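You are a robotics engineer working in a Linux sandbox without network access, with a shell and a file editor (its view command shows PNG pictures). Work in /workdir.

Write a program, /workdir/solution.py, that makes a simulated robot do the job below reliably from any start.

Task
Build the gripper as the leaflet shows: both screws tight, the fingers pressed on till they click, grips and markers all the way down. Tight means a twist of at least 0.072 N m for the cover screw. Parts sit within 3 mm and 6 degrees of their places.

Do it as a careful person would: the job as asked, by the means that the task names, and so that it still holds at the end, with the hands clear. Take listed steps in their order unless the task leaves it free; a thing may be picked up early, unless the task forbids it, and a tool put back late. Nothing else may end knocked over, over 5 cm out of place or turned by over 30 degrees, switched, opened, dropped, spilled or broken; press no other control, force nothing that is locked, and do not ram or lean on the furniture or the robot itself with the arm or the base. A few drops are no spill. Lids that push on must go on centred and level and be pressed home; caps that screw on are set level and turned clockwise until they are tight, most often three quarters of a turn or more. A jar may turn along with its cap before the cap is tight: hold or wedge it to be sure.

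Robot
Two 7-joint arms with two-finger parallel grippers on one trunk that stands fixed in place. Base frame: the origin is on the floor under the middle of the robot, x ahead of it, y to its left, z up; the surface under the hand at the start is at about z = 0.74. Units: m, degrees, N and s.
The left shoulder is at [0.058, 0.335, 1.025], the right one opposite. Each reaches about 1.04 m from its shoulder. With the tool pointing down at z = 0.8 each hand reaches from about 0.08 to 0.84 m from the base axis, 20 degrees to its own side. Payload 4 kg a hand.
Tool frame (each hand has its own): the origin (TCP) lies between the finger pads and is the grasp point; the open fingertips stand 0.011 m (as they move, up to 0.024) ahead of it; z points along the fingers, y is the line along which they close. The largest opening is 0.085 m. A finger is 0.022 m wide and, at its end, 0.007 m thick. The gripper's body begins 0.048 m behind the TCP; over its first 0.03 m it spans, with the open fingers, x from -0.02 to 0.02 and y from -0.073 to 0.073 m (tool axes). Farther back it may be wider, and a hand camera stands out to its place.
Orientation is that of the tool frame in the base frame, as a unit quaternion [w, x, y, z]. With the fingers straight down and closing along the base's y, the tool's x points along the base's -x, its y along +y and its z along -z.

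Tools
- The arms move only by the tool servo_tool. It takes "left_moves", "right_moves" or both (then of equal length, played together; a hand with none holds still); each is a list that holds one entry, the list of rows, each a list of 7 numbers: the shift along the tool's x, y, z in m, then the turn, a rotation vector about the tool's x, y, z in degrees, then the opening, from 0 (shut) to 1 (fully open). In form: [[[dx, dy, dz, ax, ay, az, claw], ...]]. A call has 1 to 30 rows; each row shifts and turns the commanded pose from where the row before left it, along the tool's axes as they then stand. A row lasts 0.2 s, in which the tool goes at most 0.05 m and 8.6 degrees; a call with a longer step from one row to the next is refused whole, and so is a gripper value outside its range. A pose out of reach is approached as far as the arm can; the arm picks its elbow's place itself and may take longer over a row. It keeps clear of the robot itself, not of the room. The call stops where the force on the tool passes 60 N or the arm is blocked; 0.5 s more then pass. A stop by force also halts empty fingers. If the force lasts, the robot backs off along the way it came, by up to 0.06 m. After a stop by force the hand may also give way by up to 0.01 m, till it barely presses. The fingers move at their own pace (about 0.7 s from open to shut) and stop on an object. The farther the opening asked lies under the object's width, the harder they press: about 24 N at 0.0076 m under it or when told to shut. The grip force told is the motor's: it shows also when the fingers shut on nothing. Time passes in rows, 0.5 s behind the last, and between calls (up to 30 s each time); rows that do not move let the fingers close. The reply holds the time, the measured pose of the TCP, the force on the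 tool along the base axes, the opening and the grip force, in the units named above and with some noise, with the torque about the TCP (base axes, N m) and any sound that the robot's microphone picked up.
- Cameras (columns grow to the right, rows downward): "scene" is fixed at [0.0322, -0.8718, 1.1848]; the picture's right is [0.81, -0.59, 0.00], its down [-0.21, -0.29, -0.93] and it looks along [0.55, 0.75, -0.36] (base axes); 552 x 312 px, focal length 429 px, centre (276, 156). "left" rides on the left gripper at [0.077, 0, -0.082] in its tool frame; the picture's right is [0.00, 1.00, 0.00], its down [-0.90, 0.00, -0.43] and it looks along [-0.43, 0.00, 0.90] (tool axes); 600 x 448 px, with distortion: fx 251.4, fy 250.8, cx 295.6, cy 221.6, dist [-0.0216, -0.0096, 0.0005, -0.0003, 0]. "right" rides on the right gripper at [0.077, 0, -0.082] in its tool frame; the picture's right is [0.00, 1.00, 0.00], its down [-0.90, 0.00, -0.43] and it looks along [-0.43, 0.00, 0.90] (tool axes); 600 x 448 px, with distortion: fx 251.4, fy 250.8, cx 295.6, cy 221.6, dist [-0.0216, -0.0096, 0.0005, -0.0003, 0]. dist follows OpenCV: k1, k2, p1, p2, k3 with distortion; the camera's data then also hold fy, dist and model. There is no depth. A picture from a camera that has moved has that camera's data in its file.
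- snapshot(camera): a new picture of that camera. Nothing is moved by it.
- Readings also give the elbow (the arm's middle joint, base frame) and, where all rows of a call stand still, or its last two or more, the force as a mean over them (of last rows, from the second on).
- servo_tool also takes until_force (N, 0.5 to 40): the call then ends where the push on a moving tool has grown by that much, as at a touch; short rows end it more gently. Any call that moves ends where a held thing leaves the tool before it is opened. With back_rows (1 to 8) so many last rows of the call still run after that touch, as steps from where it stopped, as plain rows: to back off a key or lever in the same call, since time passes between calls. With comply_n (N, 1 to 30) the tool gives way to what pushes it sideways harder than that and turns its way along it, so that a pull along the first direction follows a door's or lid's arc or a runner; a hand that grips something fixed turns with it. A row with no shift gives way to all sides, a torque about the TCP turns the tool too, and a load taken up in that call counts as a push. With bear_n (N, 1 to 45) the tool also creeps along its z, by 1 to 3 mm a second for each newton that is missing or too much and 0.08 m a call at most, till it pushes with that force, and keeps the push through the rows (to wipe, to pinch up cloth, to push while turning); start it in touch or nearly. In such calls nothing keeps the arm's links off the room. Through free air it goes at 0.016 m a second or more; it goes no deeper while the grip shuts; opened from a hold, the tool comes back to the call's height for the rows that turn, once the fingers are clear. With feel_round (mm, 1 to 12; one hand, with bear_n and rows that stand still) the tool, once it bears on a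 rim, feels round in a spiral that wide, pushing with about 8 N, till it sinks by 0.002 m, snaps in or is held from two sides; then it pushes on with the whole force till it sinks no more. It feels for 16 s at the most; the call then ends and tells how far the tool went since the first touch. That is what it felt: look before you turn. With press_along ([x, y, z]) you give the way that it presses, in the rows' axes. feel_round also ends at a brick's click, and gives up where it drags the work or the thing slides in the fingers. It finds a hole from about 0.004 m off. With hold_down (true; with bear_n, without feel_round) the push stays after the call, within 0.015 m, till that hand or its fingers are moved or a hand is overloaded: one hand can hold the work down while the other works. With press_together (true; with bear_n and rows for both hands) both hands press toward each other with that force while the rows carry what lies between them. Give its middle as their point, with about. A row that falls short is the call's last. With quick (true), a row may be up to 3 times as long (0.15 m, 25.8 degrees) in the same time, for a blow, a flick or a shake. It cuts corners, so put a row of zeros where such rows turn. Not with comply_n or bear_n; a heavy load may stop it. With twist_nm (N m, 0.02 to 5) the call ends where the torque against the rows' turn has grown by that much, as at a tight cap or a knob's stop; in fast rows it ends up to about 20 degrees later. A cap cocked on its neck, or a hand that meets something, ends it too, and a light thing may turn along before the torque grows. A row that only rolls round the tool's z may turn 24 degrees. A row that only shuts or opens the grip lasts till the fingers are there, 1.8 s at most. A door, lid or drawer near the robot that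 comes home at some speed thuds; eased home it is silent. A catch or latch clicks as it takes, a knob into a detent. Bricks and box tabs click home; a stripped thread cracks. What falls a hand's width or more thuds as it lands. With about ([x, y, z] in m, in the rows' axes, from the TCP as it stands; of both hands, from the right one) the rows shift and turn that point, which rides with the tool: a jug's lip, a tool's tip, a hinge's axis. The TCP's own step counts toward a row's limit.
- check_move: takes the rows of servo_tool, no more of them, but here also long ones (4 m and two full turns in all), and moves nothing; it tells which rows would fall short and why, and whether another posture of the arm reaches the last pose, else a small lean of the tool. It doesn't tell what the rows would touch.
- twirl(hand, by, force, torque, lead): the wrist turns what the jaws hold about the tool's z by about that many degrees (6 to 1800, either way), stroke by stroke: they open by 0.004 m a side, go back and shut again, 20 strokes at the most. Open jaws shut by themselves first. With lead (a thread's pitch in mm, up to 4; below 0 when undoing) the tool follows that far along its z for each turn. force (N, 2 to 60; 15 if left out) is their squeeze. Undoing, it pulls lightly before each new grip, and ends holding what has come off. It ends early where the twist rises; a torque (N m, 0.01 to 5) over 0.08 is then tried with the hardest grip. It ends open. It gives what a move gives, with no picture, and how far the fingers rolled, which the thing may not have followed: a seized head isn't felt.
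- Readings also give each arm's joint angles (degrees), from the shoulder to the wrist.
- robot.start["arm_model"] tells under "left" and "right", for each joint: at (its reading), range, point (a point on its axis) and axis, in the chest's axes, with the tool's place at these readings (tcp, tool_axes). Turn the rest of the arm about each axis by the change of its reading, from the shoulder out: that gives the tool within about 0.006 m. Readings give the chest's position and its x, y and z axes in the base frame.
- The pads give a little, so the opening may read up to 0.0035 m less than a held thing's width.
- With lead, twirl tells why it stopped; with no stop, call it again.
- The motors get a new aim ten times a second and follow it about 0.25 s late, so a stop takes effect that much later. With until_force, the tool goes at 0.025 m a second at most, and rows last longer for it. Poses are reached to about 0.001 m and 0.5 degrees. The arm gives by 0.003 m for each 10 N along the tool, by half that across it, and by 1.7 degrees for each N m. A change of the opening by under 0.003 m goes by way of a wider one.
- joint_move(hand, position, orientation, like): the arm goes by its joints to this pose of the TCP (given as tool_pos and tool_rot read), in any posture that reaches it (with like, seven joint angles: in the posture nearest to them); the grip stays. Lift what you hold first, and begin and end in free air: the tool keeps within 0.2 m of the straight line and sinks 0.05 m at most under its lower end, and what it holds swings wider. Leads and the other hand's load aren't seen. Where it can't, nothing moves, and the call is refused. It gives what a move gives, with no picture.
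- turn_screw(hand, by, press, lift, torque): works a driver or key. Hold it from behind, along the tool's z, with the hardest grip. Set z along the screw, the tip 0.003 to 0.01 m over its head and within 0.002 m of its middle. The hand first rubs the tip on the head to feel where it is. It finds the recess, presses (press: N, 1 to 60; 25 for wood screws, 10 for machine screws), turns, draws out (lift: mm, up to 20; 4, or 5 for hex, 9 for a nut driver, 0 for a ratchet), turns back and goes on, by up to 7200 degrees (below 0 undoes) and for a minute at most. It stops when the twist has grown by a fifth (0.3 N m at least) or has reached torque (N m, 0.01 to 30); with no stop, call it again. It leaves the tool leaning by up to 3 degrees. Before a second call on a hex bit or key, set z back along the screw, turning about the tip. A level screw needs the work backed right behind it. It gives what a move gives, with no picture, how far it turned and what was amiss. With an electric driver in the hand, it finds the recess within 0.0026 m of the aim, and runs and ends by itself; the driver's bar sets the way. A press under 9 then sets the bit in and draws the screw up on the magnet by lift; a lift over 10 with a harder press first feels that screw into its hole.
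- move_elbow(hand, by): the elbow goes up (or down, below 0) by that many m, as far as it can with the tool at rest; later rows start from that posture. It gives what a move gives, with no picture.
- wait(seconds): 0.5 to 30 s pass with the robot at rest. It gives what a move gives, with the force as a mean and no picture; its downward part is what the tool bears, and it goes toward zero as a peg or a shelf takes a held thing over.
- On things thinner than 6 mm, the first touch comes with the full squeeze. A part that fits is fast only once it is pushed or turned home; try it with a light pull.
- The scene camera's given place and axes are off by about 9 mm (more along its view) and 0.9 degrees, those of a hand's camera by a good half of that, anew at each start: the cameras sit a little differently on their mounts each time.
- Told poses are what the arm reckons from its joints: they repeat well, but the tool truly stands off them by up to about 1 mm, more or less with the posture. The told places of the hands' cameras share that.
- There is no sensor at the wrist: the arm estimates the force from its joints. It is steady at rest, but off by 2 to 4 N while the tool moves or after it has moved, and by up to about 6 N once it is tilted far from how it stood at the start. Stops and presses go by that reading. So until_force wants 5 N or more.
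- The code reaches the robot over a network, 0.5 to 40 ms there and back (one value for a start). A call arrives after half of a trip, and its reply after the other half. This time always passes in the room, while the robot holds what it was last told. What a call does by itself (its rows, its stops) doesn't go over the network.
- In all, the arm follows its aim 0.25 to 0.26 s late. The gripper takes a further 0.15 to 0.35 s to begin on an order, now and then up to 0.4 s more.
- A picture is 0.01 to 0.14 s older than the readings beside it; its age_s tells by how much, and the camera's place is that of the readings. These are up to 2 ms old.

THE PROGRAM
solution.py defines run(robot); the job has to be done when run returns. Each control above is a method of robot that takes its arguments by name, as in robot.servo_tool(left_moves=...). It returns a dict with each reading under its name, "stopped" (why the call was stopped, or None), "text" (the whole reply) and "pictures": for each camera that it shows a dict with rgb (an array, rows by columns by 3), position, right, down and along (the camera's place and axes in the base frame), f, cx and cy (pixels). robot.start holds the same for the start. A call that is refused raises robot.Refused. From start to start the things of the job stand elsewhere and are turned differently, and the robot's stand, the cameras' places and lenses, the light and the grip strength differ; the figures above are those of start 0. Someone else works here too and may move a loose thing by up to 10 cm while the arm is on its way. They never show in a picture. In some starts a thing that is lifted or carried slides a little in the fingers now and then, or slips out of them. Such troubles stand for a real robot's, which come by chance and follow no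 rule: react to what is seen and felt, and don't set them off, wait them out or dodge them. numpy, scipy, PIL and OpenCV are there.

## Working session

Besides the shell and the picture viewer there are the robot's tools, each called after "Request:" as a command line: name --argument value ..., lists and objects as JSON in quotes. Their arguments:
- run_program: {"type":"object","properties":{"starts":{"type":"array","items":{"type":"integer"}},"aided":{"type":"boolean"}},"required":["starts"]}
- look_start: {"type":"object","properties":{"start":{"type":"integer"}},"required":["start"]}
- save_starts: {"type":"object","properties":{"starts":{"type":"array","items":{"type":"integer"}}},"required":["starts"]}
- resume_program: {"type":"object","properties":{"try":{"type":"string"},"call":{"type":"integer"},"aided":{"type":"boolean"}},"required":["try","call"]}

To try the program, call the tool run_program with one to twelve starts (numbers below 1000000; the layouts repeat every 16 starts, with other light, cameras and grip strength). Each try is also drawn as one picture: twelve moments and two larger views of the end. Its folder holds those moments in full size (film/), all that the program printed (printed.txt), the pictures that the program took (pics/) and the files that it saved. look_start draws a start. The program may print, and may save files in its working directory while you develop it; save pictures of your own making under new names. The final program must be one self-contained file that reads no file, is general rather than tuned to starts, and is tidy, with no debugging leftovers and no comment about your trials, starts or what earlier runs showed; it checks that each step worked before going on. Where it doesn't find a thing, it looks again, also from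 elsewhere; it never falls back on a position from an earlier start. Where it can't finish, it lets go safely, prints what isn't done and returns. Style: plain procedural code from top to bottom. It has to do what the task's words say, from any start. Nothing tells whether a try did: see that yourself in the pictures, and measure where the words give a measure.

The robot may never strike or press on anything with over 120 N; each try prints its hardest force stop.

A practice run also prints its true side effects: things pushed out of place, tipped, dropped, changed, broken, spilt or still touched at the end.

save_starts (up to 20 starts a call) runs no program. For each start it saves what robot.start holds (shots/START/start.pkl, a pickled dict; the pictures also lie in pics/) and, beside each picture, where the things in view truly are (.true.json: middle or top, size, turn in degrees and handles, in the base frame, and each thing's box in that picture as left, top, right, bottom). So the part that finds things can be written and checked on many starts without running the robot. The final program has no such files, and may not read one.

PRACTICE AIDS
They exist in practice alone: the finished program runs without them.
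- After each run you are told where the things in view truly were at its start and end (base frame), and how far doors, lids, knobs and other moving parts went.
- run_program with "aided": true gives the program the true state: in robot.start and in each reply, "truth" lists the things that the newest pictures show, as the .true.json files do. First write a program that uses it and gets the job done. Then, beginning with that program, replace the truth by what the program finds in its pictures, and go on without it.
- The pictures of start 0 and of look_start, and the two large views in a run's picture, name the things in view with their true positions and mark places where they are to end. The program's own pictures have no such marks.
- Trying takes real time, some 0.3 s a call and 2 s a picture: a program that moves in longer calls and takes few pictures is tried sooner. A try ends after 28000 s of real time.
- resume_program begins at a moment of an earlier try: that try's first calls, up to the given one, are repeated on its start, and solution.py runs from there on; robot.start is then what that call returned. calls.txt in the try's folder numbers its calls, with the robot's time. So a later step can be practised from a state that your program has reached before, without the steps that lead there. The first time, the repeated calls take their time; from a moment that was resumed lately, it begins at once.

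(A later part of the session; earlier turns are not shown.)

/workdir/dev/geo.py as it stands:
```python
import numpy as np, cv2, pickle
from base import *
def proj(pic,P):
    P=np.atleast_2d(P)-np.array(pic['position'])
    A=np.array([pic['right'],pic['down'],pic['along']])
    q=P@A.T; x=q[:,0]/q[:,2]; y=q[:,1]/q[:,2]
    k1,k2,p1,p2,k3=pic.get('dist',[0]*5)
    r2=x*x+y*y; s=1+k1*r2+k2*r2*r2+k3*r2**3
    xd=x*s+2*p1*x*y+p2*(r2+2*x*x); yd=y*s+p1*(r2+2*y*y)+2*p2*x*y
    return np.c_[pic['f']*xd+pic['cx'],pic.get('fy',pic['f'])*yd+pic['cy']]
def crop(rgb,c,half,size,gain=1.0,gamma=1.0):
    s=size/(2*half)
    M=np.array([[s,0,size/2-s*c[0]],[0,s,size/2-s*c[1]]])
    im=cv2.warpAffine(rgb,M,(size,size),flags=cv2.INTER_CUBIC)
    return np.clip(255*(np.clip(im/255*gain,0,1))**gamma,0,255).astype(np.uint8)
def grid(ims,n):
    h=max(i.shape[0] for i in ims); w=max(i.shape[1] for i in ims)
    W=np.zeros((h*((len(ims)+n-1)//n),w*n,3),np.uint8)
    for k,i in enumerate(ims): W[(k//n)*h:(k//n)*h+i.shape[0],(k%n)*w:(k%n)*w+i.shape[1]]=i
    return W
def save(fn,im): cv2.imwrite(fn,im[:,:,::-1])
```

View /workdir/v/a.png

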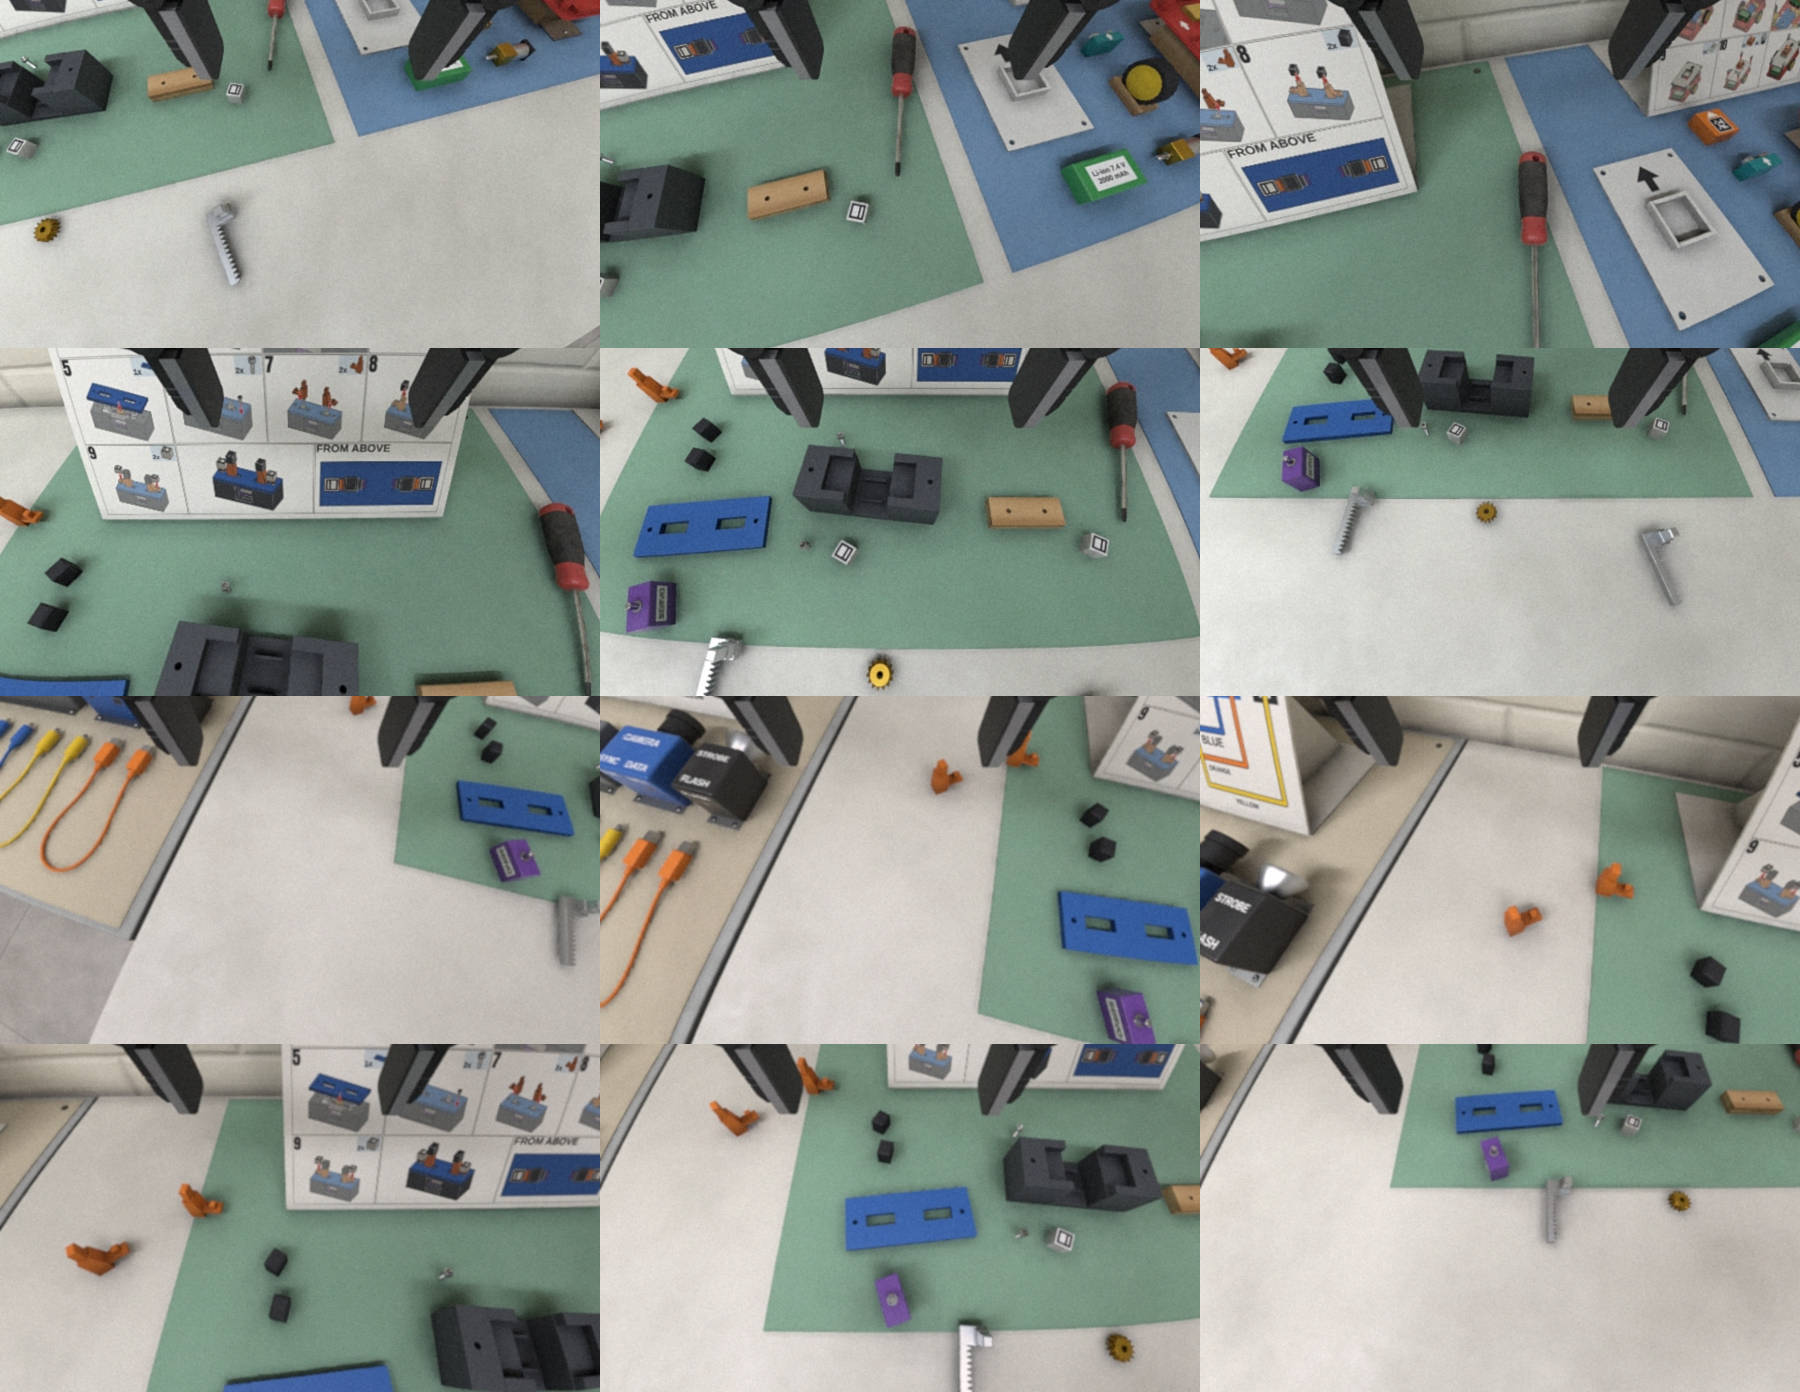

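Request:
run_program --starts '[4,5,6,7,8,9,10,11,12,13,14,15]' --aided true

```text
start 4: the program ran to its end; ended at 29 s after 27 calls; force stops 0; side effects: none; picture: runs/010_start4/film.png
truly, at the start (base frame, m): gripper housing middle [0.45, -0.001, 0.766], turned 18.0 degrees; servo middle [0.453, -0.114, 0.762], turned -145.0 degrees; pinion middle [0.397, -0.099, 0.743], turned 73.0 degrees; jaw rack middle [0.675, 0.029, 0.757], turned -53.0 degrees; jaw rack middle [0.591, 0.005, 0.757], turned 88.0 degrees; slotted cover middle [0.672, 0.15, 0.744], turned 165.0 degrees; finger grip middle [0.45, 0.339, 0.752], turned 113.0 degrees; finger marker middle [0.563, -0.063, 0.749], turned -87.0 degrees; finger grip middle [0.384, 0.285, 0.75], turned 59.0 degrees; finger marker middle [0.754, -0.038, 0.749], turned -13.0 degrees; cover screw middle [0.582, -0.221, 0.75], turned 54.0 degrees; cover screw middle [0.554, -0.361, 0.75], turned 151.0 degrees; gripper finger middle [0.712, -0.109, 0.767], turned 42.0 degrees; gripper finger middle [0.566, 0.305, 0.767], turned -165.0 degrees; cross screwdriver middle [0.709, -0.275, 0.755], turned 170.0 degrees; rover battery middle [0.509, -0.48, 0.753], turned -90.0 degrees
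truly, at the end (base frame, m): gripper housing middle [0.45, -0.001, 0.766], turned 18.0 degrees; servo middle [0.453, -0.114, 0.762], turned -145.0 degrees; pinion middle [0.397, -0.099, 0.743], turned 73.0 degrees; jaw rack middle [0.675, 0.029, 0.757], turned -53.0 degrees; jaw rack middle [0.591, 0.005, 0.757], turned 88.0 degrees; slotted cover middle [0.672, 0.15, 0.744], turned 165.0 degrees; finger grip middle [0.45, 0.339, 0.752], turned 113.0 degrees; finger marker middle [0.563, -0.063, 0.749], turned -87.0 degrees; finger grip middle [0.384, 0.285, 0.75], turned 59.0 degrees; finger marker middle [0.754, -0.038, 0.749], turned -13.0 degrees; cover screw middle [0.582, -0.221, 0.75], turned 54.0 degrees; cover screw middle [0.554, -0.361, 0.75], turned 151.0 degrees; gripper finger middle [0.712, -0.109, 0.767], turned 42.0 degrees; gripper finger middle [0.566, 0.305, 0.767], turned -165.0 degrees; rover battery middle [0.509, -0.48, 0.753], turned -90.0 degrees; gear motor middle [0.509, -0.591, 0.751], turned 90.0 degrees

start 5: the program ran to its end; ended at 26 s after 26 calls; force stops 0; side effects: none; picture: runs/010_start5/film.png
truly, at the start (base frame, m): gripper housing middle [0.562, -0.163, 0.766], turned 90.0 degrees; servo middle [0.46, -0.266, 0.76], turned -67.0 degrees; pinion middle [0.794, -0.154, 0.745], turned -44.0 degrees; jaw rack middle [0.833, 0.216, 0.756], turned -105.0 degrees; jaw rack middle [0.714, -0.188, 0.757], turned 168.0 degrees; slotted cover middle [0.591, 0.109, 0.744], turned 140.0 degrees; finger grip middle [0.607, 0.235, 0.75], turned -17.0 degrees; finger marker middle [0.687, -0.358, 0.749], turned 128.0 degrees; finger grip middle [0.635, -0.089, 0.752], turned -2.0 degrees; finger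 marker middle [0.681, -0.136, 0.749], turned 86.0 degrees; cover screw middle [0.387, -0.254, 0.748], turned -20.0 degrees; cover screw middle [0.5, -0.394, 0.75], turned -107.0 degrees; gripper finger middle [0.705, -0.016, 0.767], turned 74.0 degrees; gripper finger middle [0.447, -0.127, 0.765], turned -158.0 degrees
truly, at the end (base frame, m): gripper housing middle [0.562, -0.163, 0.766], turned 90.0 degrees; servo middle [0.46, -0.266, 0.76], turned -67.0 degrees; pinion middle [0.794, -0.154, 0.745], turned -44.0 degrees; jaw rack middle [0.833, 0.216, 0.756], turned -105.0 degrees; jaw rack middle [0.714, -0.188, 0.757], turned 168.0 degrees; slotted cover middle [0.591, 0.109, 0.744], turned 140.0 degrees; finger grip middle [0.607, 0.235, 0.75], turned -17.0 degrees; finger marker middle [0.687, -0.358, 0.749], turned 128.0 degrees; finger grip middle [0.635, -0.089, 0.752], turned -2.0 degrees; finger marker middle [0.681, -0.136, 0.749], turned 86.0 degrees; cover screw middle [0.387, -0.254, 0.748], turned -20.0 degrees; cover screw middle [0.5, -0.394, 0.75], turned -107.0 degrees; gripper finger middle [0.705, -0.016, 0.767], turned 74.0 degrees; gripper finger middle [0.447, -0.127, 0.765], turned -158.0 degrees; rover battery middle [0.559, -0.63, 0.753], turned -90.0 degrees

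start 6: the program ran to its end; ended at 47 s after 29 calls; force stops 0; side effects: none; picture: runs/010_start6/film.png
truly, at the start (base frame, m): gripper housing middle [0.586, -0.069, 0.766], turned -175.0 degrees; servo middle [0.617, 0.064, 0.762], turned -55.0 degrees; pinion middle [0.717, -0.276, 0.745], turned 20.0 degrees; jaw rack middle [0.565, -0.181, 0.757], turned 2.0 degrees; jaw rack middle [0.425, -0.255, 0.756], turned -169.0 degrees; slotted cover middle [0.363, 0.082, 0.742], turned -151.0 degrees; finger grip middle [0.364, -0.015, 0.75], turned -33.0 degrees; finger marker middle [0.526, -0.239, 0.749], turned -144.0 degrees; finger grip middle [0.511, -0.138, 0.752], turned -25.0 degrees; finger marker middle [0.671, -0.181, 0.749], turned 44.0 degrees; cover screw middle [0.602, -0.367, 0.75], turned -3.0 degrees; gripper finger middle [0.427, -0.102, 0.765], turned 157.0 degrees; gripper finger middle [0.722, -0.149, 0.767], turned -14.0 degrees; cross screwdriver middle [0.668, -0.429, 0.755], turned -167.0 degrees
truly, at the end (base frame, m): gripper housing middle [0.586, -0.069, 0.766], turned -175.0 degrees; servo middle [0.617, 0.064, 0.762], turned -55.0 degrees; pinion middle [0.717, -0.276, 0.745], turned 20.0 degrees; jaw rack middle [0.565, -0.181, 0.757], turned 2.0 degrees; jaw rack middle [0.425, -0.255, 0.756], turned -169.0 degrees; slotted cover middle [0.363, 0.082, 0.742], turned -151.0 degrees; finger grip middle [0.364, -0.015, 0.75], turned -33.0 degrees; finger marker middle [0.526, -0.239, 0.749], turned -144.0 degrees; finger grip middle [0.511, -0.138, 0.752], turned -25.0 degrees; finger marker middle [0.671, -0.181, 0.749], turned 44.0 degrees; cover screw middle [0.602, -0.367, 0.75], turned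 -3.0 degrees; cover screw middle [0.68, -0.282, 0.75], turned 13.0 degrees; gripper finger middle [0.427, -0.102, 0.765], turned 157.0 degrees; gripper finger middle [0.722, -0.149, 0.767], turned -14.0 degrees; rover battery middle [0.509, -0.63, 0.753], turned -90.0 degrees; cross screwdriver middle [0.668, -0.429, 0.755], turned -167.0 degrees

start 7: the program ran to its end; ended at 36 s after 27 calls; force stops 0; side effects: none; picture: runs/010_start7/film.png
truly, at the start (base frame, m): gripper housing middle [0.679, -0.226, 0.766], turned 13.0 degrees; servo middle [0.691, 0.133, 0.762], turned -127.0 degrees; pinion middle [0.732, -0.402, 0.745], turned -179.0 degrees; jaw rack middle [0.437, -0.027, 0.756], turned 114.0 degrees; jaw rack middle [0.445, -0.299, 0.756], turned 84.0 degrees; slotted cover middle [0.599, -0.068, 0.744], turned -100.0 degrees; finger grip middle [0.52, 0.037, 0.752], turned 122.0 degrees; finger marker middle [0.47, -0.133, 0.749], turned 6.0 degrees; finger grip middle [0.699, -0.09, 0.752], turned -94.0 degrees; finger marker middle [0.557, -0.23, 0.749], turned 167.0 degrees; cover screw middle [0.69, -0.384, 0.75], turned 142.0 degrees; cover screw middle [0.469, -0.453, 0.75], turned -54.0 degrees; gripper finger middle [0.704, 0.038, 0.767], turned 53.0 degrees; gripper finger middle [0.771, 0.068, 0.767], turned 69.0 degrees; cross screwdriver middle [0.608, -0.507, 0.755], turned 175.0 degrees; rover battery middle [0.509, -0.68, 0.753], turned -90.0 degrees
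truly, at the end (base frame, m): gripper housing middle [0.679, -0.226, 0.766], turned 13.0 degrees; servo middle [0.691, 0.133, 0.762], turned -127.0 degrees; pinion middle [0.732, -0.402, 0.745], turned -179.0 degrees; jaw rack middle [0.437, -0.027, 0.756], turned 114.0 degrees; jaw rack middle [0.445, -0.299, 0.756], turned 84.0 degrees; slotted cover middle [0.599, -0.068, 0.744], turned -100.0 degrees; finger grip middle [0.52, 0.037, 0.752], turned 122.0 degrees; finger marker middle [0.47, -0.133, 0.749], turned 6.0 degrees; finger grip middle [0.699, -0.09, 0.752], turned -94.0 degrees; finger marker middle [0.557, -0.23, 0.749], turned 167.0 degrees; cover screw middle [0.69, -0.384, 0.75], turned 142.0 degrees; cover screw middle [0.469, -0.453, 0.75], turned -54.0 degrees; gripper finger middle [0.704, 0.038, 0.767], turned 53.0 degrees; gripper finger middle [0.771, 0.068, 0.767], turned 69.0 degrees; cross screwdriver middle [0.608, -0.507, 0.755], turned 175.0 degrees; rover battery middle [0.509, -0.68, 0.753], turned -90.0 degrees

start 8: the program ran to its end; ended at 53 s after 30 calls; force stops 0; side effects: none; picture: runs/010_start8/film.png
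truly, at the start (base frame, m): gripper housing middle [0.729, -0.086, 0.766], turned 0.0 degrees; servo middle [0.703, -0.191, 0.762], turned 56.0 degrees; pinion middle [0.641, 0.021, 0.745], turned -144.0 degrees; jaw rack middle [0.737, 0.265, 0.756], turned -104.0 degrees; jaw rack middle [0.554, -0.071, 0.757], turned 161.0 degrees; slotted cover middle [0.649, 0.101, 0.744], turned 12.0 degrees; finger grip middle [0.796, 0.184, 0.752], turned 60.0 degrees; finger marker middle [0.451, -0.269, 0.747], turned -57.0 degrees; finger grip middle [0.609, 0.307, 0.75], turned -82.0 degrees; finger marker middle [0.538, -0.14, 0.749], turned -12.0 degrees; cover screw middle [0.704, 0.034, 0.75], turned 124.0 degrees; gripper finger middle [0.539, 0.012, 0.767], turned 3.0 degrees; gripper finger middle [0.384, 0.069, 0.765], turned 129.0 degrees
truly, at the end (base frame, m): gripper housing middle [0.729, -0.086, 0.766], turned 0.0 degrees; servo middle [0.703, -0.191, 0.762], turned 56.0 degrees; pinion middle [0.641, 0.021, 0.745], turned -144.0 degrees; jaw rack middle [0.737, 0.265, 0.756], turned -104.0 degrees; jaw rack middle [0.554, -0.071, 0.757], turned 161.0 degrees; slotted cover middle [0.649, 0.101, 0.744], turned 12.0 degrees; finger grip middle [0.796, 0.184, 0.752], turned 60.0 degrees; finger marker middle [0.451, -0.269, 0.747], turned -57.0 degrees; finger grip middle [0.609, 0.307, 0.75], turned -82.0 degrees; finger marker middle [0.538, -0.14, 0.749], turned -12.0 degrees; cover screw middle [0.541, -0.246, 0.75], turned -18.0 degrees; cover screw middle [0.704, 0.034, 0.75], turned 124.0 degrees; gripper finger middle [0.539, 0.012, 0.767], turned 3.0 degrees; gripper finger middle [0.384, 0.069, 0.765], turned 129.0 degrees; rover battery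 middle [0.559, -0.58, 0.753], turned -90.0 degrees; cross screwdriver middle [0.67, -0.406, 0.755], turned 163.0 degrees

start 9: the program ran to its end; ended at 27 s after 27 calls; force stops 0; side effects: none; picture: runs/010_start9/film.png
truly, at the start (base frame, m): gripper housing middle [0.391, 0.065, 0.764], turned 42.0 degrees; servo middle [0.548, -0.066, 0.762], turned 117.0 degrees; pinion middle [0.507, 0.064, 0.745], turned 170.0 degrees; jaw rack middle [0.643, -0.117, 0.757], turned 137.0 degrees; jaw rack middle [0.344, -0.211, 0.755], turned -122.0 degrees; slotted cover middle [0.757, 0.241, 0.744], turned -15.0 degrees; finger grip middle [0.688, 0.081, 0.752], turned -79.0 degrees; finger marker middle [0.484, -0.155, 0.747], turned -96.0 degrees; finger grip middle [0.634, 0.388, 0.75], turned -1.0 degrees; finger marker middle [0.425, -0.111, 0.747], turned -56.0 degrees; cover screw middle [0.75, -0.07, 0.75], turned -169.0 degrees; cover screw middle [0.682, -0.191, 0.75], turned -148.0 degrees; gripper finger middle [0.507, 0.154, 0.767], turned -135.0 degrees; gripper finger middle [0.534, 0.236, 0.767], turned -149.0 degrees; cross screwdriver middle [0.696, -0.343, 0.755], turned 175.0 degrees; rover battery middle [0.559, -0.53, 0.753], turned -90.0 degrees
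truly, at the end (base frame, m): gripper housing middle [0.391, 0.065, 0.764], turned 42.0 degrees; servo middle [0.548, -0.066, 0.762], turned 117.0 degrees; pinion middle [0.507, 0.064, 0.745], turned 170.0 degrees; jaw rack middle [0.643, -0.117, 0.757], turned 137.0 degrees; jaw rack middle [0.344, -0.211, 0.755], turned -122.0 degrees; slotted cover middle [0.757, 0.241, 0.744], turned -15.0 degrees; finger grip middle [0.688, 0.081, 0.752], turned -79.0 degrees; finger marker middle [0.484, -0.155, 0.747], turned -96.0 degrees; finger grip middle [0.634, 0.388, 0.75], turned -1.0 degrees; finger marker middle [0.425, -0.111, 0.747], turned -56.0 degrees; cover screw middle [0.75, -0.07, 0.75], turned -169.0 degrees; cover screw middle [0.682, -0.191, 0.75], turned -148.0 degrees; gripper finger middle [0.507, 0.154, 0.767], turned -135.0 degrees; gripper finger middle [0.534, 0.236, 0.767], turned -149.0 degrees; rover battery middle [0.559, -0.53, 0.753], turned -90.0 degrees; gear motor middle [0.559, -0.641, 0.751], turned 90.0 degrees

start 10: the program ran to its end; ended at 29 s after 27 calls; force stops 0; side effects: none; picture: runs/010_start10/film.png
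truly, at the start (base frame, m): gripper housing middle [0.495, -0.093, 0.766], turned 66.0 degrees; servo middle [0.549, 0.189, 0.762], turned -89.0 degrees; pinion middle [0.515, -0.316, 0.745], turned 141.0 degrees; jaw rack middle [0.672, 0.076, 0.757], turned 153.0 degrees; jaw rack middle [0.405, -0.271, 0.755], turned -160.0 degrees; slotted cover middle [0.435, 0.17, 0.744], turned -147.0 degrees; finger grip middle [0.586, -0.035, 0.752], turned 155.0 degrees; finger marker middle [0.744, -0.263, 0.749], turned -90.0 degrees; finger grip middle [0.599, 0.183, 0.752], turned 139.0 degrees; finger marker middle [0.618, -0.104, 0.749], turned -43.0 degrees; cover screw middle [0.634, -0.176, 0.75], turned -25.0 degrees; gripper finger middle [0.707, -0.072, 0.767], turned -17.0 degrees; gripper finger middle [0.513, 0.019, 0.767], turned 39.0 degrees; cross screwdriver middle [0.74, -0.365, 0.755], turned 167.0 degrees; leaflet middle [0.878, -0.095, 0.873], turned -90.0 degrees
truly, at the end (base frame, m): gripper housing middle [0.495, -0.093, 0.766], turned 66.0 degrees; servo middle [0.549, 0.189, 0.762], turned -89.0 degrees; pinion middle [0.515, -0.316, 0.745], turned 141.0 degrees; jaw rack middle [0.672, 0.076, 0.757], turned 153.0 degrees; jaw rack middle [0.405, -0.271, 0.755], turned -160.0 degrees; slotted cover middle [0.435, 0.17, 0.744], turned -147.0 degrees; finger marker middle [0.744, -0.263, 0.749], turned -90.0 degrees; finger grip middle [0.599, 0.183, 0.752], turned 139.0 degrees; finger marker middle [0.618, -0.104, 0.749], turned -43.0 degrees; cover screw middle [0.634, -0.176, 0.75], turned -25.0 degrees; cover screw middle [0.759, -0.041, 0.75], turned -114.0 degrees; gripper finger middle [0.513, 0.019, 0.767], turned 39.0 degrees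; rover battery middle [0.509, -0.58, 0.753], turned -90.0 degrees; gear motor middle [0.509, -0.691, 0.751], turned 90.0 degrees; rover deck middle [0.649, -0.555, 0.748], turned -90.0 degrees

start 11: the program ran to its end; ended at 29 s after 27 calls; force stops 0; side effects: none; picture: runs/010_start11/film.png
truly, at the start (base frame, m): gripper housing middle [0.596, -0.183, 0.766], turned -87.0 degrees; servo middle [0.405, -0.343, 0.76], turned 123.0 degrees; pinion middle [0.607, -0.061, 0.745], turned 14.0 degrees; jaw rack middle [0.369, -0.169, 0.755], turned -128.0 degrees; jaw rack middle [0.502, -0.295, 0.757], turned 147.0 degrees; slotted cover middle [0.71, 0.009, 0.744], turned 87.0 degrees; finger grip middle [0.673, 0.186, 0.75], turned -84.0 degrees; finger marker middle [0.687, -0.222, 0.749], turned -180.0 degrees; finger grip middle [0.699, -0.131, 0.752], turned 11.0 degrees; finger marker middle [0.478, -0.188, 0.749], turned 38.0 degrees; cover screw middle [0.631, -0.281, 0.75], turned -132.0 degrees; cover screw middle [0.525, -0.233, 0.75], turned 47.0 degrees; gripper finger middle [0.638, 0.099, 0.767], turned -174.0 degrees; gripper finger middle [0.51, -0.092, 0.767], turned -10.0 degrees; leaflet middle [0.878, -0.195, 0.873], turned -90.0 degrees; cross screwdriver middle [0.732, -0.471, 0.755], turned -169.0 degrees
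truly, at the end (base frame, m): gripper housing middle [0.596, -0.183, 0.766], turned -87.0 degrees; servo middle [0.405, -0.343, 0.76], turned 123.0 degrees; pinion middle [0.607, -0.061, 0.745], turned 14.0 degrees; jaw rack middle [0.369, -0.169, 0.755], turned -128.0 degrees; jaw rack middle [0.502, -0.295, 0.757], turned 147.0 degrees; slotted cover middle [0.71, 0.009, 0.744], turned 87.0 degrees; finger grip middle [0.673, 0.186, 0.75], turned -84.0 degrees; finger marker middle [0.687, -0.222, 0.749], turned -180.0 degrees; finger marker middle [0.478, -0.188, 0.749], turned 38.0 degrees; cover screw middle [0.631, -0.281, 0.75], turned -132.0 degrees; cover screw middle [0.525, -0.233, 0.75], turned 47.0 degrees; gripper finger middle [0.638, 0.099, 0.767], turned -174.0 degrees; gripper finger middle [0.51, -0.092, 0.767], turned -10.0 degrees; rover battery middle [0.509, -0.68, 0.753], turned -90.0 degrees

start 12: the program ran to its end; ended at 29 s after 27 calls; force stops 0; side effects: none; picture: runs/010_start12/film.png
truly, at the start (base frame, m): gripper housing middle [0.461, -0.004, 0.766], turned -109.0 degrees; servo middle [0.577, -0.247, 0.762], turned -140.0 degrees; pinion middle [0.555, -0.141, 0.745], turned 170.0 degrees; jaw rack middle [0.574, 0.209, 0.755], turned 40.0 degrees; jaw rack middle [0.701, -0.187, 0.757], turned 154.0 degrees; slotted cover middle [0.588, 0.033, 0.744], turned -84.0 degrees; finger grip middle [0.806, 0.11, 0.752], turned -148.0 degrees; finger marker middle [0.671, -0.076, 0.749], turned -175.0 degrees; finger grip middle [0.725, -0.105, 0.752], turned 91.0 degrees; finger marker middle [0.611, -0.148, 0.749], turned 169.0 degrees; cover screw middle [0.67, -0.315, 0.75], turned 113.0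 degrees; cover screw middle [0.419, -0.42, 0.748], turned 19.0 degrees; gripper finger middle [0.701, 0.032, 0.767], turned 24.0 degrees; gripper finger middle [0.511, -0.168, 0.767], turned -86.0 degrees; cross screwdriver middle [0.627, -0.417, 0.755], turned -156.0 degrees; leaflet middle [0.862, -0.145, 0.873], turned -92.0 degrees
truly, at the end (base frame, m): gripper housing middle [0.461, -0.004, 0.766], turned -109.0 degrees; servo middle [0.577, -0.247, 0.762], turned -140.0 degrees; pinion middle [0.555, -0.141, 0.745], turned 170.0 degrees; jaw rack middle [0.574, 0.209, 0.755], turned 40.0 degrees; jaw rack middle [0.701, -0.187, 0.757], turned 154.0 degrees; slotted cover middle [0.588, 0.033, 0.744], turned -84.0 degrees; finger grip middle [0.806, 0.11, 0.752], turned -148.0 degrees; finger marker middle [0.671, -0.076, 0.749], turned -175.0 degrees; finger grip middle [0.725, -0.105, 0.752], turned 91.0 degrees; finger marker middle [0.611, -0.148, 0.749], turned 169.0 degrees; cover screw middle [0.67, -0.315, 0.75], turned 113.0 degrees; cover screw middle [0.419, -0.42, 0.748], turned 19.0 degrees; gripper finger middle [0.701, 0.032, 0.767], turned 24.0 degrees; gripper finger middle [0.511, -0.168, 0.767], turned -86.0 degrees; cross screwdriver middle [0.627, -0.417, 0.755], turned -156.0 degrees; rover battery middle [0.509, -0.68, 0.753], turned -90.0 degrees

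start 13: the program ran to its end; ended at 28 s after 27 calls; force stops 0; side effects: none; picture: runs/010_start13/film.png
truly, at the start (base frame, m): gripper housing middle [0.666, -0.072, 0.766], turned -67.0 degrees; servo middle [0.569, 0.306, 0.762], turned -87.0 degrees; pinion middle [0.557, 0.022, 0.745], turned -78.0 degrees; jaw rack middle [0.522, -0.183, 0.757], turned -12.0 degrees; jaw rack middle [0.581, -0.387, 0.756], turned 171.0 degrees; slotted cover middle [0.624, 0.138, 0.744], turned -99.0 degrees; finger grip middle [0.78, -0.054, 0.752], turned -31.0 degrees; finger marker middle [0.476, 0.025, 0.747], turned 61.0 degrees; finger grip middle [0.542, 0.132, 0.752], turned 78.0 degrees; finger marker middle [0.676, -0.211, 0.749], turned -106.0 degrees; cover screw middle [0.575, -0.046, 0.75], turned 164.0 degrees; gripper finger middle [0.672, 0.266, 0.767], turned -123.0 degrees; gripper finger middle [0.711, 0.2, 0.767], turned 112.0 degrees; cross screwdriver middle [0.658, -0.301, 0.755], turned 174.0 degrees
truly, at the end (base frame, m): gripper housing middle [0.666, -0.072, 0.766], turned -67.0 degrees; servo middle [0.569, 0.306, 0.762], turned -87.0 degrees; pinion middle [0.557, 0.022, 0.745], turned -78.0 degrees; jaw rack middle [0.522, -0.183, 0.757], turned -12.0 degrees; jaw rack middle [0.581, -0.387, 0.756], turned 171.0 degrees; slotted cover middle [0.624, 0.138, 0.744], turned -99.0 degrees; finger grip middle [0.78, -0.054, 0.752], turned -31.0 degrees; finger marker middle [0.476, 0.025, 0.747], turned 61.0 degrees; finger grip middle [0.542, 0.132, 0.752], turned 78.0 degrees; finger marker middle [0.676, -0.211, 0.749], turned -106.0 degrees; gripper finger middle [0.672, 0.266, 0.767], turned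 -123.0 degrees; gripper finger middle [0.711, 0.2, 0.767], turned 112.0 degrees; rover battery middle [0.559, -0.53, 0.753], turned -90.0 degrees; gear motor middle [0.559, -0.641, 0.751], turned 90.0 degrees; cross screwdriver middle [0.658, -0.301, 0.755], turned 174.0 degrees

start 14: the program ran to its end; ended at 27 s after 26 calls; force stops 0; side effects: none; picture: runs/010_start14/film.png
truly, at the start (base frame, m): gripper housing middle [0.669, -0.046, 0.766], turned 55.0 degrees; servo middle [0.512, 0.13, 0.762], turned -98.0 degrees; pinion middle [0.566, -0.104, 0.745], turned -166.0 degrees; jaw rack middle [0.561, 0.029, 0.757], turned 103.0 degrees; jaw rack middle [0.458, -0.474, 0.757], turned -95.0 degrees; slotted cover middle [0.427, 0.248, 0.744], turned -23.0 degrees; finger grip middle [0.735, 0.162, 0.752], turned 53.0 degrees; finger marker middle [0.629, -0.229, 0.749], turned 64.0 degrees; finger grip middle [0.732, 0.09, 0.752], turned -112.0 degrees; finger marker middle [0.501, -0.201, 0.749], turned 145.0 degrees; cover screw middle [0.557, 0.1, 0.75], turned 63.0 degrees; cover screw middle [0.644, -0.304, 0.75], turned 27.0 degrees; gripper finger middle [0.652, 0.158, 0.767], turned 160.0 degrees; gripper finger middle [0.506, -0.103, 0.767], turned -7.0 degrees
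truly, at the end (base frame, m): gripper housing middle [0.669, -0.046, 0.766], turned 55.0 degrees; servo middle [0.512, 0.13, 0.762], turned -98.0 degrees; pinion middle [0.566, -0.104, 0.745], turned -166.0 degrees; jaw rack middle [0.561, 0.029, 0.757], turned 103.0 degrees; jaw rack middle [0.458, -0.474, 0.757], turned -95.0 degrees; slotted cover middle [0.427, 0.248, 0.744], turned -23.0 degrees; finger grip middle [0.735, 0.162, 0.752], turned 53.0 degrees; finger marker middle [0.629, -0.229, 0.749], turned 64.0 degrees; finger grip middle [0.732, 0.09, 0.752], turned -112.0 degrees; finger marker middle [0.501, -0.201, 0.749], turned 145.0 degrees; cover screw middle [0.557, 0.1, 0.75], turned 63.0 degrees; cover screw middle [0.644, -0.304, 0.75], turned 27.0 degrees; gripper finger middle [0.652, 0.158, 0.767], turned 160.0 degrees; gripper finger middle [0.506, -0.103, 0.767], turned -7.0 degrees; rover battery middle [0.509, -0.58, 0.753], turned -90.0 degrees; gear motor middle [0.509, -0.691, 0.751], turned 90.0 degrees

start 15: the program ran to its end; ended at 31 s after 27 calls; force stops 0; side effects: none; picture: runs/010_start15/film.png
truly, at the start (base frame, m): gripper housing middle [0.465, -0.196, 0.766], turned 175.0 degrees; servo middle [0.743, -0.058, 0.762], turned -64.0 degrees; pinion middle [0.697, -0.337, 0.745], turned -27.0 degrees; jaw rack middle [0.829, 0.144, 0.757], turned 16.0 degrees; jaw rack middle [0.553, -0.335, 0.757], turned 7.0 degrees; slotted cover middle [0.619, -0.088, 0.744], turned 91.0 degrees; finger grip middle [0.409, -0.003, 0.75], turned -84.0 degrees; finger marker middle [0.718, -0.15, 0.749], turned -32.0 degrees; finger grip middle [0.598, 0.17, 0.752], turned -111.0 degrees; finger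 marker middle [0.465, -0.044, 0.747], turned 72.0 degrees; cover screw middle [0.679, 0.046, 0.75], turned -9.0 degrees; cover screw middle [0.573, -0.197, 0.75], turned -106.0 degrees; gripper finger middle [0.727, 0.148, 0.767], turned 125.0 degrees; gripper finger middle [0.704, -0.002, 0.767], turned -169.0 degrees
truly, at the end (base frame, m): gripper housing middle [0.465, -0.196, 0.766], turned 175.0 degrees; servo middle [0.743, -0.058, 0.762], turned -64.0 degrees; pinion middle [0.697, -0.337, 0.745], turned -27.0 degrees; jaw rack middle [0.829, 0.144, 0.757], turned 16.0 degrees; jaw rack middle [0.553, -0.335, 0.757], turned 7.0 degrees; slotted cover middle [0.619, -0.088, 0.744], turned 91.0 degrees; finger grip middle [0.409, -0.003, 0.75], turned -84.0 degrees; finger marker middle [0.718, -0.15, 0.749], turned -32.0 degrees; finger grip middle [0.598, 0.17, 0.752], turned -111.0 degrees; finger marker middle [0.465, -0.044, 0.747], turned 72.0 degrees; cover screw middle [0.679, 0.046, 0.75], turned -9.0 degrees; cover screw middle [0.573, -0.197, 0.75], turned -106.0 degrees; gripper finger middle [0.727, 0.148, 0.767], turned 125.0 degrees; gripper finger middle [0.704, -0.002, 0.767], turned -169.0 degrees; rover battery middle [0.559, -0.63, 0.753], turned -90.0 degrees
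```

```bash
ls /workdir/runs
```

```text
002_start0
003_start0
004_start0
005_start0
006_start0
007_start0
008_start0
009_start0
009_start1
009_start2
009_start3
010_start10
010_start11
010_start12
010_start13
010_start14
010_start15
010_start4
010_start5
010_start6
010_start7
010_start8
010_start9
```

```bash
cd /workdir; cat > /tmp/p.py <<'E'
import sys,pickle; sys.path.insert(0,'/workdir/dev')
from geo import *
o=pickle.load(open('/workdir/runs/005_start0/parts.pkl','rb'))
print([(k,n,h,r[h+'_gripper_width'],r['right_gripper_width']) for k,(n,h,p,r) in enumerate(o[:22])])
ims=[]
for k,(n,h,p,r) in enumerate(o[:22]):
    if h=='right': ims.append((255*(p['rgb']/255)**.55).astype(np.uint8)[200:,60:540])
save('/workdir/v/a.png',cv2.resize(grid(ims[:9],3),None,fx=1.3,fy=1.3,interpolation=cv2.INTER_CUBIC))
E
python /tmp/p.py
```

```text
[(0, 'self', 'right', 0.0853, 0.0853), (1, 'side', 'left', 0.0853, 0.0853), (2, 'self', 'right', 0.068, 0.068), (3, 'side', 'left', 0.0853, 0.0853), (4, 'self', 'right', 0.0512, 0.0512), (5, 'side', 'left', 0.0853, 0.0853), (6, 'self', 'right', 0.038, 0.038), (7, 'side', 'left', 0.0853, 0.0853), (8, 'self', 'right', 0.0252, 0.0252), (9, 'side', 'left', 0.0853, 0.0853), (10, 'self', 'right', 0.0132, 0.0132), (11, 'side', 'left', 0.0853, 0.0853), (12, 'self', 'right', 0.0, 0.0), (13, 'side', 'left', 0.0853, 0.0853), (14, 'self', 'right', 0.0853, 0.0853), (15, 'side', 'left', 0.0853, 0.0853), (16, 'self', 'right', 0.0512, 0.0512), (17, 'side', 'left', 0.0853, 0.0853), (18, 'self', 'right', 0.0252, 0.0252), (19, 'side', 'left', 0.0853, 0.0853), (20, 'self', 'right', 0.0, 0.0), (21, 'side', 'left', 0.0853, 0.0853)]
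```

View /workdir/v/a.png

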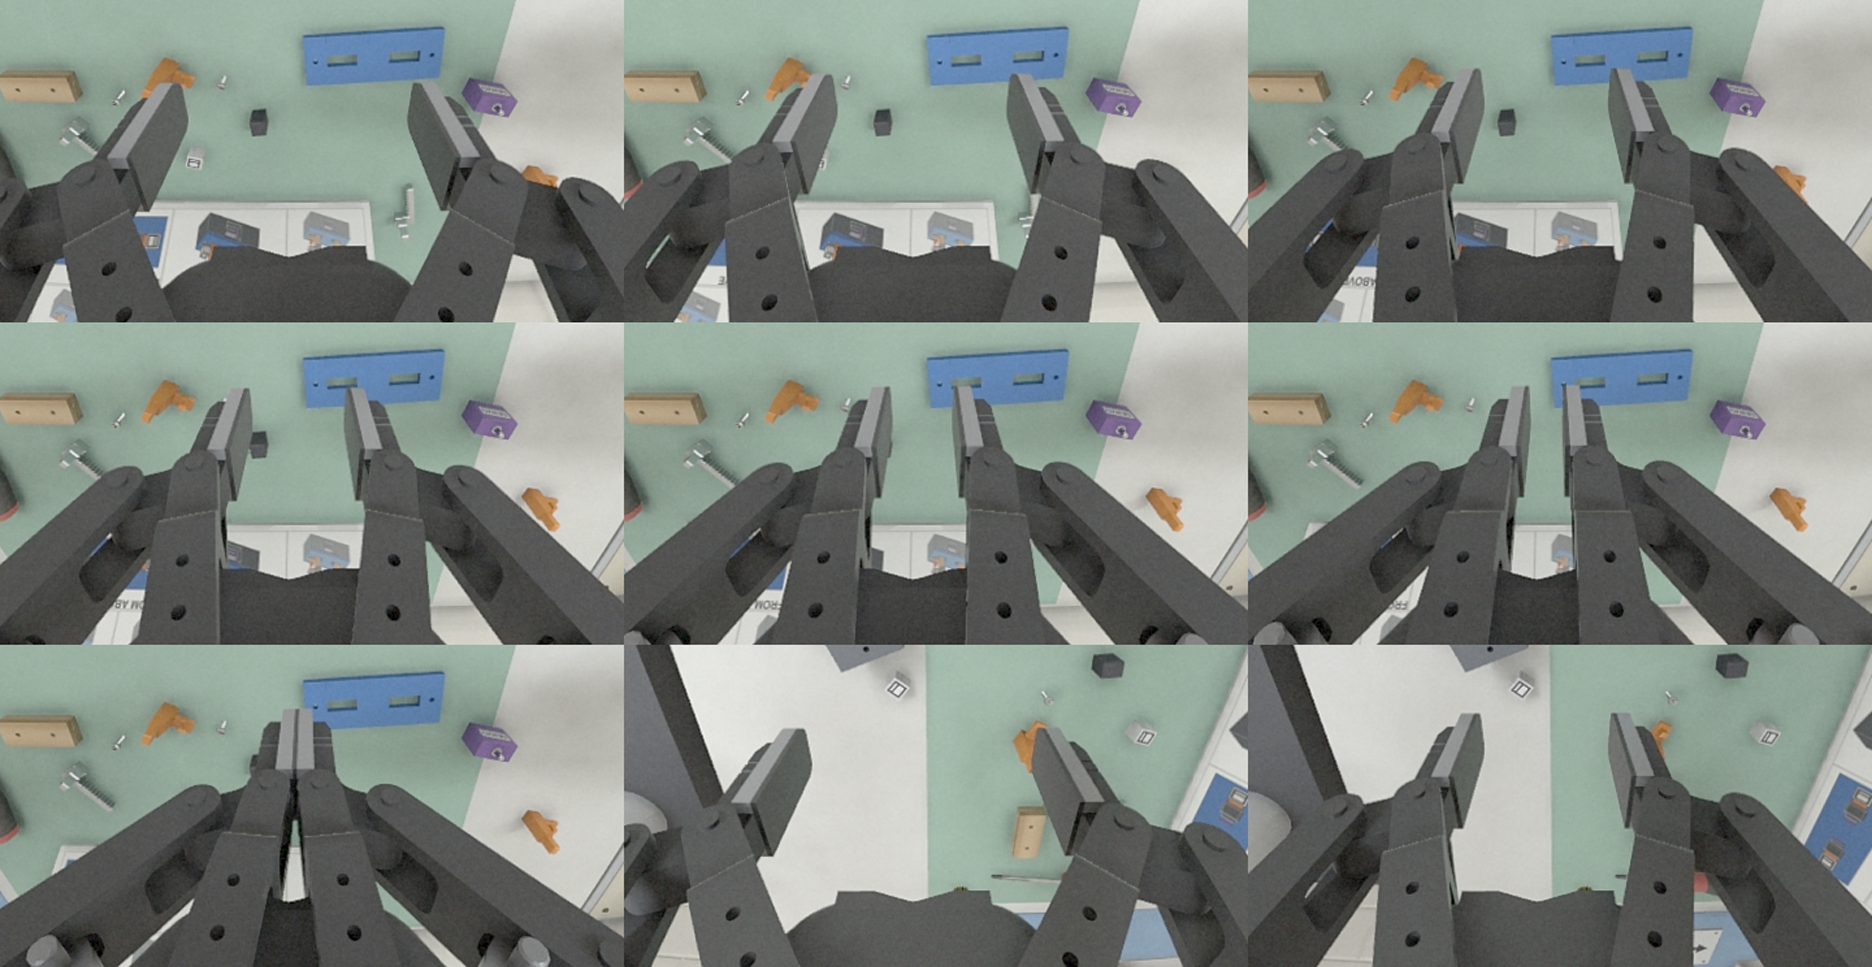

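```bash
cd /workdir; python - <<'E'
import pickle,sys
sys.path.insert(0,'dev')
from meas import *
d=pickle.load(open('dev/m4.pkl','rb'))
print(type(d),len(d))
O,X=d if isinstance(d,tuple) else (d,None)
for k,o in O.items(): print(k,{a:round(float(b),2) for a,b in o['d'].items()},(o['T'][:3,3]*1e3).round(1),o['z'])
print(X)
E
```

```text
<class 'tuple'> 2Traceback (most recent call last):
  File "<stdin>", line 7, in <module>
IndexError: only integers, slices (`:`), ellipsis (`...`), numpy.newaxis (`None`) and integer or boolean arrays are valid indices
```

```bash
cd /workdir; python - <<'E'
import pickle,sys
sys.path.insert(0,'dev')
from meas import *
X,O=pickle.load(open('dev/m4.pkl','rb')) if isinstance(pickle.load(open('dev/m4.pkl','rb'))[0].get('X'),np.ndarray) else pickle.load(open('dev/m4.pkl','rb'))[::-1]
for k,o in O.items():
    d=o[0] if isinstance(o,tuple) else o
    d=d if isinstance(d,dict) else o[1]
    print(k,{a:round(float(b),2) for a,b in d.items()})
E
```

```text
Traceback (most recent call last):
  File "<stdin>", line 8, in <module>
ValueError: could not convert string to float: 'housing'
```

```bash
cd /workdir; cat dev/m4.py | head -40; python - <<'E'
import pickle,sys
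a,b=pickle.load(open('/workdir/dev/m4.pkl','rb'))
for z in (a,b):
    for k,o in z.items():
        if isinstance(o,dict) and 'd' in o: print(k,{a:round(float(b),2) for a,b in o['d'].items()})
E
```

```text
from meas import *
X,O=pickle.load(open('dev/m3.pkl','rb'))
def ortho(o,z,x0,x1,y0,y1,res,views):
    xs,ys=np.meshgrid(np.arange(x0,x1,res),np.arange(y1,y0,-res)); P=np.stack([xs,ys,xs*0+z],-1)*MM; acc=0
    for v in views:
        pic=o['pics'][v]; M=inv(cam_pose(pic)@X['X']@twist(o['dv'][v]))@o['T']
        acc=acc+sample(pic['rgb'].astype(np.float32),pixels(pic,app(M,P))+X['c'])
    im=np.clip(acc/len(views)*1.4,0,255).astype(np.uint8)
    for x in range(int(np.ceil(x0/5))*5,int(x1),5):
        for y in range(int(np.ceil(y0/5))*5,int(y1),5): cv2.circle(im,(int((x-x0)/res),int((y1-y)/res)),1,(255,0,0),-1)
    return im
save('v/a.png',grid([ortho(O['pinion'],z,-15,15,-15,15,.06,range(6)) for z in (9.2,7.5)]+[ortho(O['screw'],19.4,-7.5,7.5,-7.5,7.5,.03,range(6))],3))
a=cv2.imread('v/a.png'); b=ortho(O['rack'],9.1,-10,65,-22,10,.05,range(6))[:,:,::-1]
cv2.imwrite('v/a.png',np.vstack([a,b[:,:1500]]))
for k in ('housing','cover','rack','finger','servo','grip','marker'):
    o=O[k]; o['sig']=(1e-2,2e-4); solve([o],X,free_cam=False,iters=(1.5,1.2,1,1),viewsig=3e-5)
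o=O['block']; o['T']=pose(rz(90),[0.578,-0.350,0.74]); o['dv']=[np.zeros(6)]*6; o['free']=[]; solve([o],X,free_cam=False,iters=(8,6,5,4,3,2),viewsig=1e-6,verbose=False)
o['free']=list(o['d']);solve([o],X,free_cam=False,iters=(3,2,1.5,1),viewsig=1e-5)
pickle.dump((X,O),open('dev/m4.pkl','wb'))Traceback (most recent call last):
  File "<stdin>", line 2, in <module>
ModuleNotFoundError: No module named 'shapes0'
```

```bash
cd /workdir/dev; python - <<'E'
import pickle,sys
X,O=pickle.load(open('/workdir/dev/m4.pkl','rb'))
for k,o in O.items(): print(k,{a:round(float(b),2) for a,b in o['d'].items()},(o['T'][:3,3]*1e3).round(1),o['z'])
E
```

```text
housing {'L': 71.0, 'W': 28.99, 'H': 51.86, 'floor': 6.83, 'gap': 20.64, 'gap2': 21.5, 'pz': 41.56, 'px': 45.17, 'py': 19.31, 'rl': 12.35, 'ry': 11.8, 'ry2': 11.99, 'rz': 13.32, 'hr': 2.62, 'hx': 60.11} [379.3 -22.2 737.8] 0.738
cover {'L': 71.0, 'W': 29.07, 'H': 7.06, 's0': 16.17, 's1': 48.08, 'sy': 6.52, 'hr': 2.73, 'hx': 60.04} [545.   12.2 740.1] 0.74
servo {'L': 20.01, 'W': 10.99, 'H': 31.38, 'cr': 4.9, 'cz': 32.97, 'r': 2.97, 'top': 43.16, 'c': 1.04} [588.5 138.2 740.2] 0.74
grip {'L': 8.07, 'W': 9.97, 'H': 23.79, 'c': 1.96} [ 626.2 -110.8  739.3] 0.74
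finger {'x0': -8.65, 'x1': 8.5, 'W': 8.5, 'z1': 13.7, 'z2': 35.95, 'x2': -3.99, 't0': -1.8, 't1': 6.26, 'tw': 6.02, 'H': 53.99, 'c': 1.2, 'l0': -29.97, 'lw': 6.96, 'lz0': 9.18, 'lz1': 13.6, 'px': -21.09, 'pw': 3.47, 'pz': 21.97, 'pc': 0.03} [ 557.8 -203.8  739.2] 0.74
screw {'r': 1.82, 'z': 14.76, 'R': 4.0, 'H': 19.53, 'c': 0.76} [ 592.  -262.9  740. ] 0.74
marker {'L': 8.96, 'H': 18.23, 'a': 7.16, 'b': 5.17, 'x1': -2.97, 'x2': -1.09} [ 683.  -191.6  739. ] 0.74
rack {'x0': -7.72, 'x1': 63.63, 'y0': -18.87, 'y1': -12.5, 'H': 9.19, 'bx': 8.04, 'by': 7.16, 'nx': 6.03, 'ny': 5.97, 'nz': 18.74, 'nc': 1.01, 'qx': 4.54, 'qy': 4.54, 'top': 32.82, 'c': 1.2, 't0': 10.14, 'pitch': 4.71, 'w0': 1.84, 'w1': 0.63, 'ty': -9.22} [ 636.3 -325.5  739.9] 0.74
pinion {'r': 8.5, 'R': 11.7, 'H': 9.2, 'tz': 7.64, 'w0': 0.84, 'w1': 1.64, 'hr': 2.94} [ 499.  -485.1  740. ] 0.74
block {'L': 39.84, 'W': 15.86, 'H': 14.2, 'hr': 2.54, 'hx': 19.99} [ 579.3 -350.   740. ] 0.74
```

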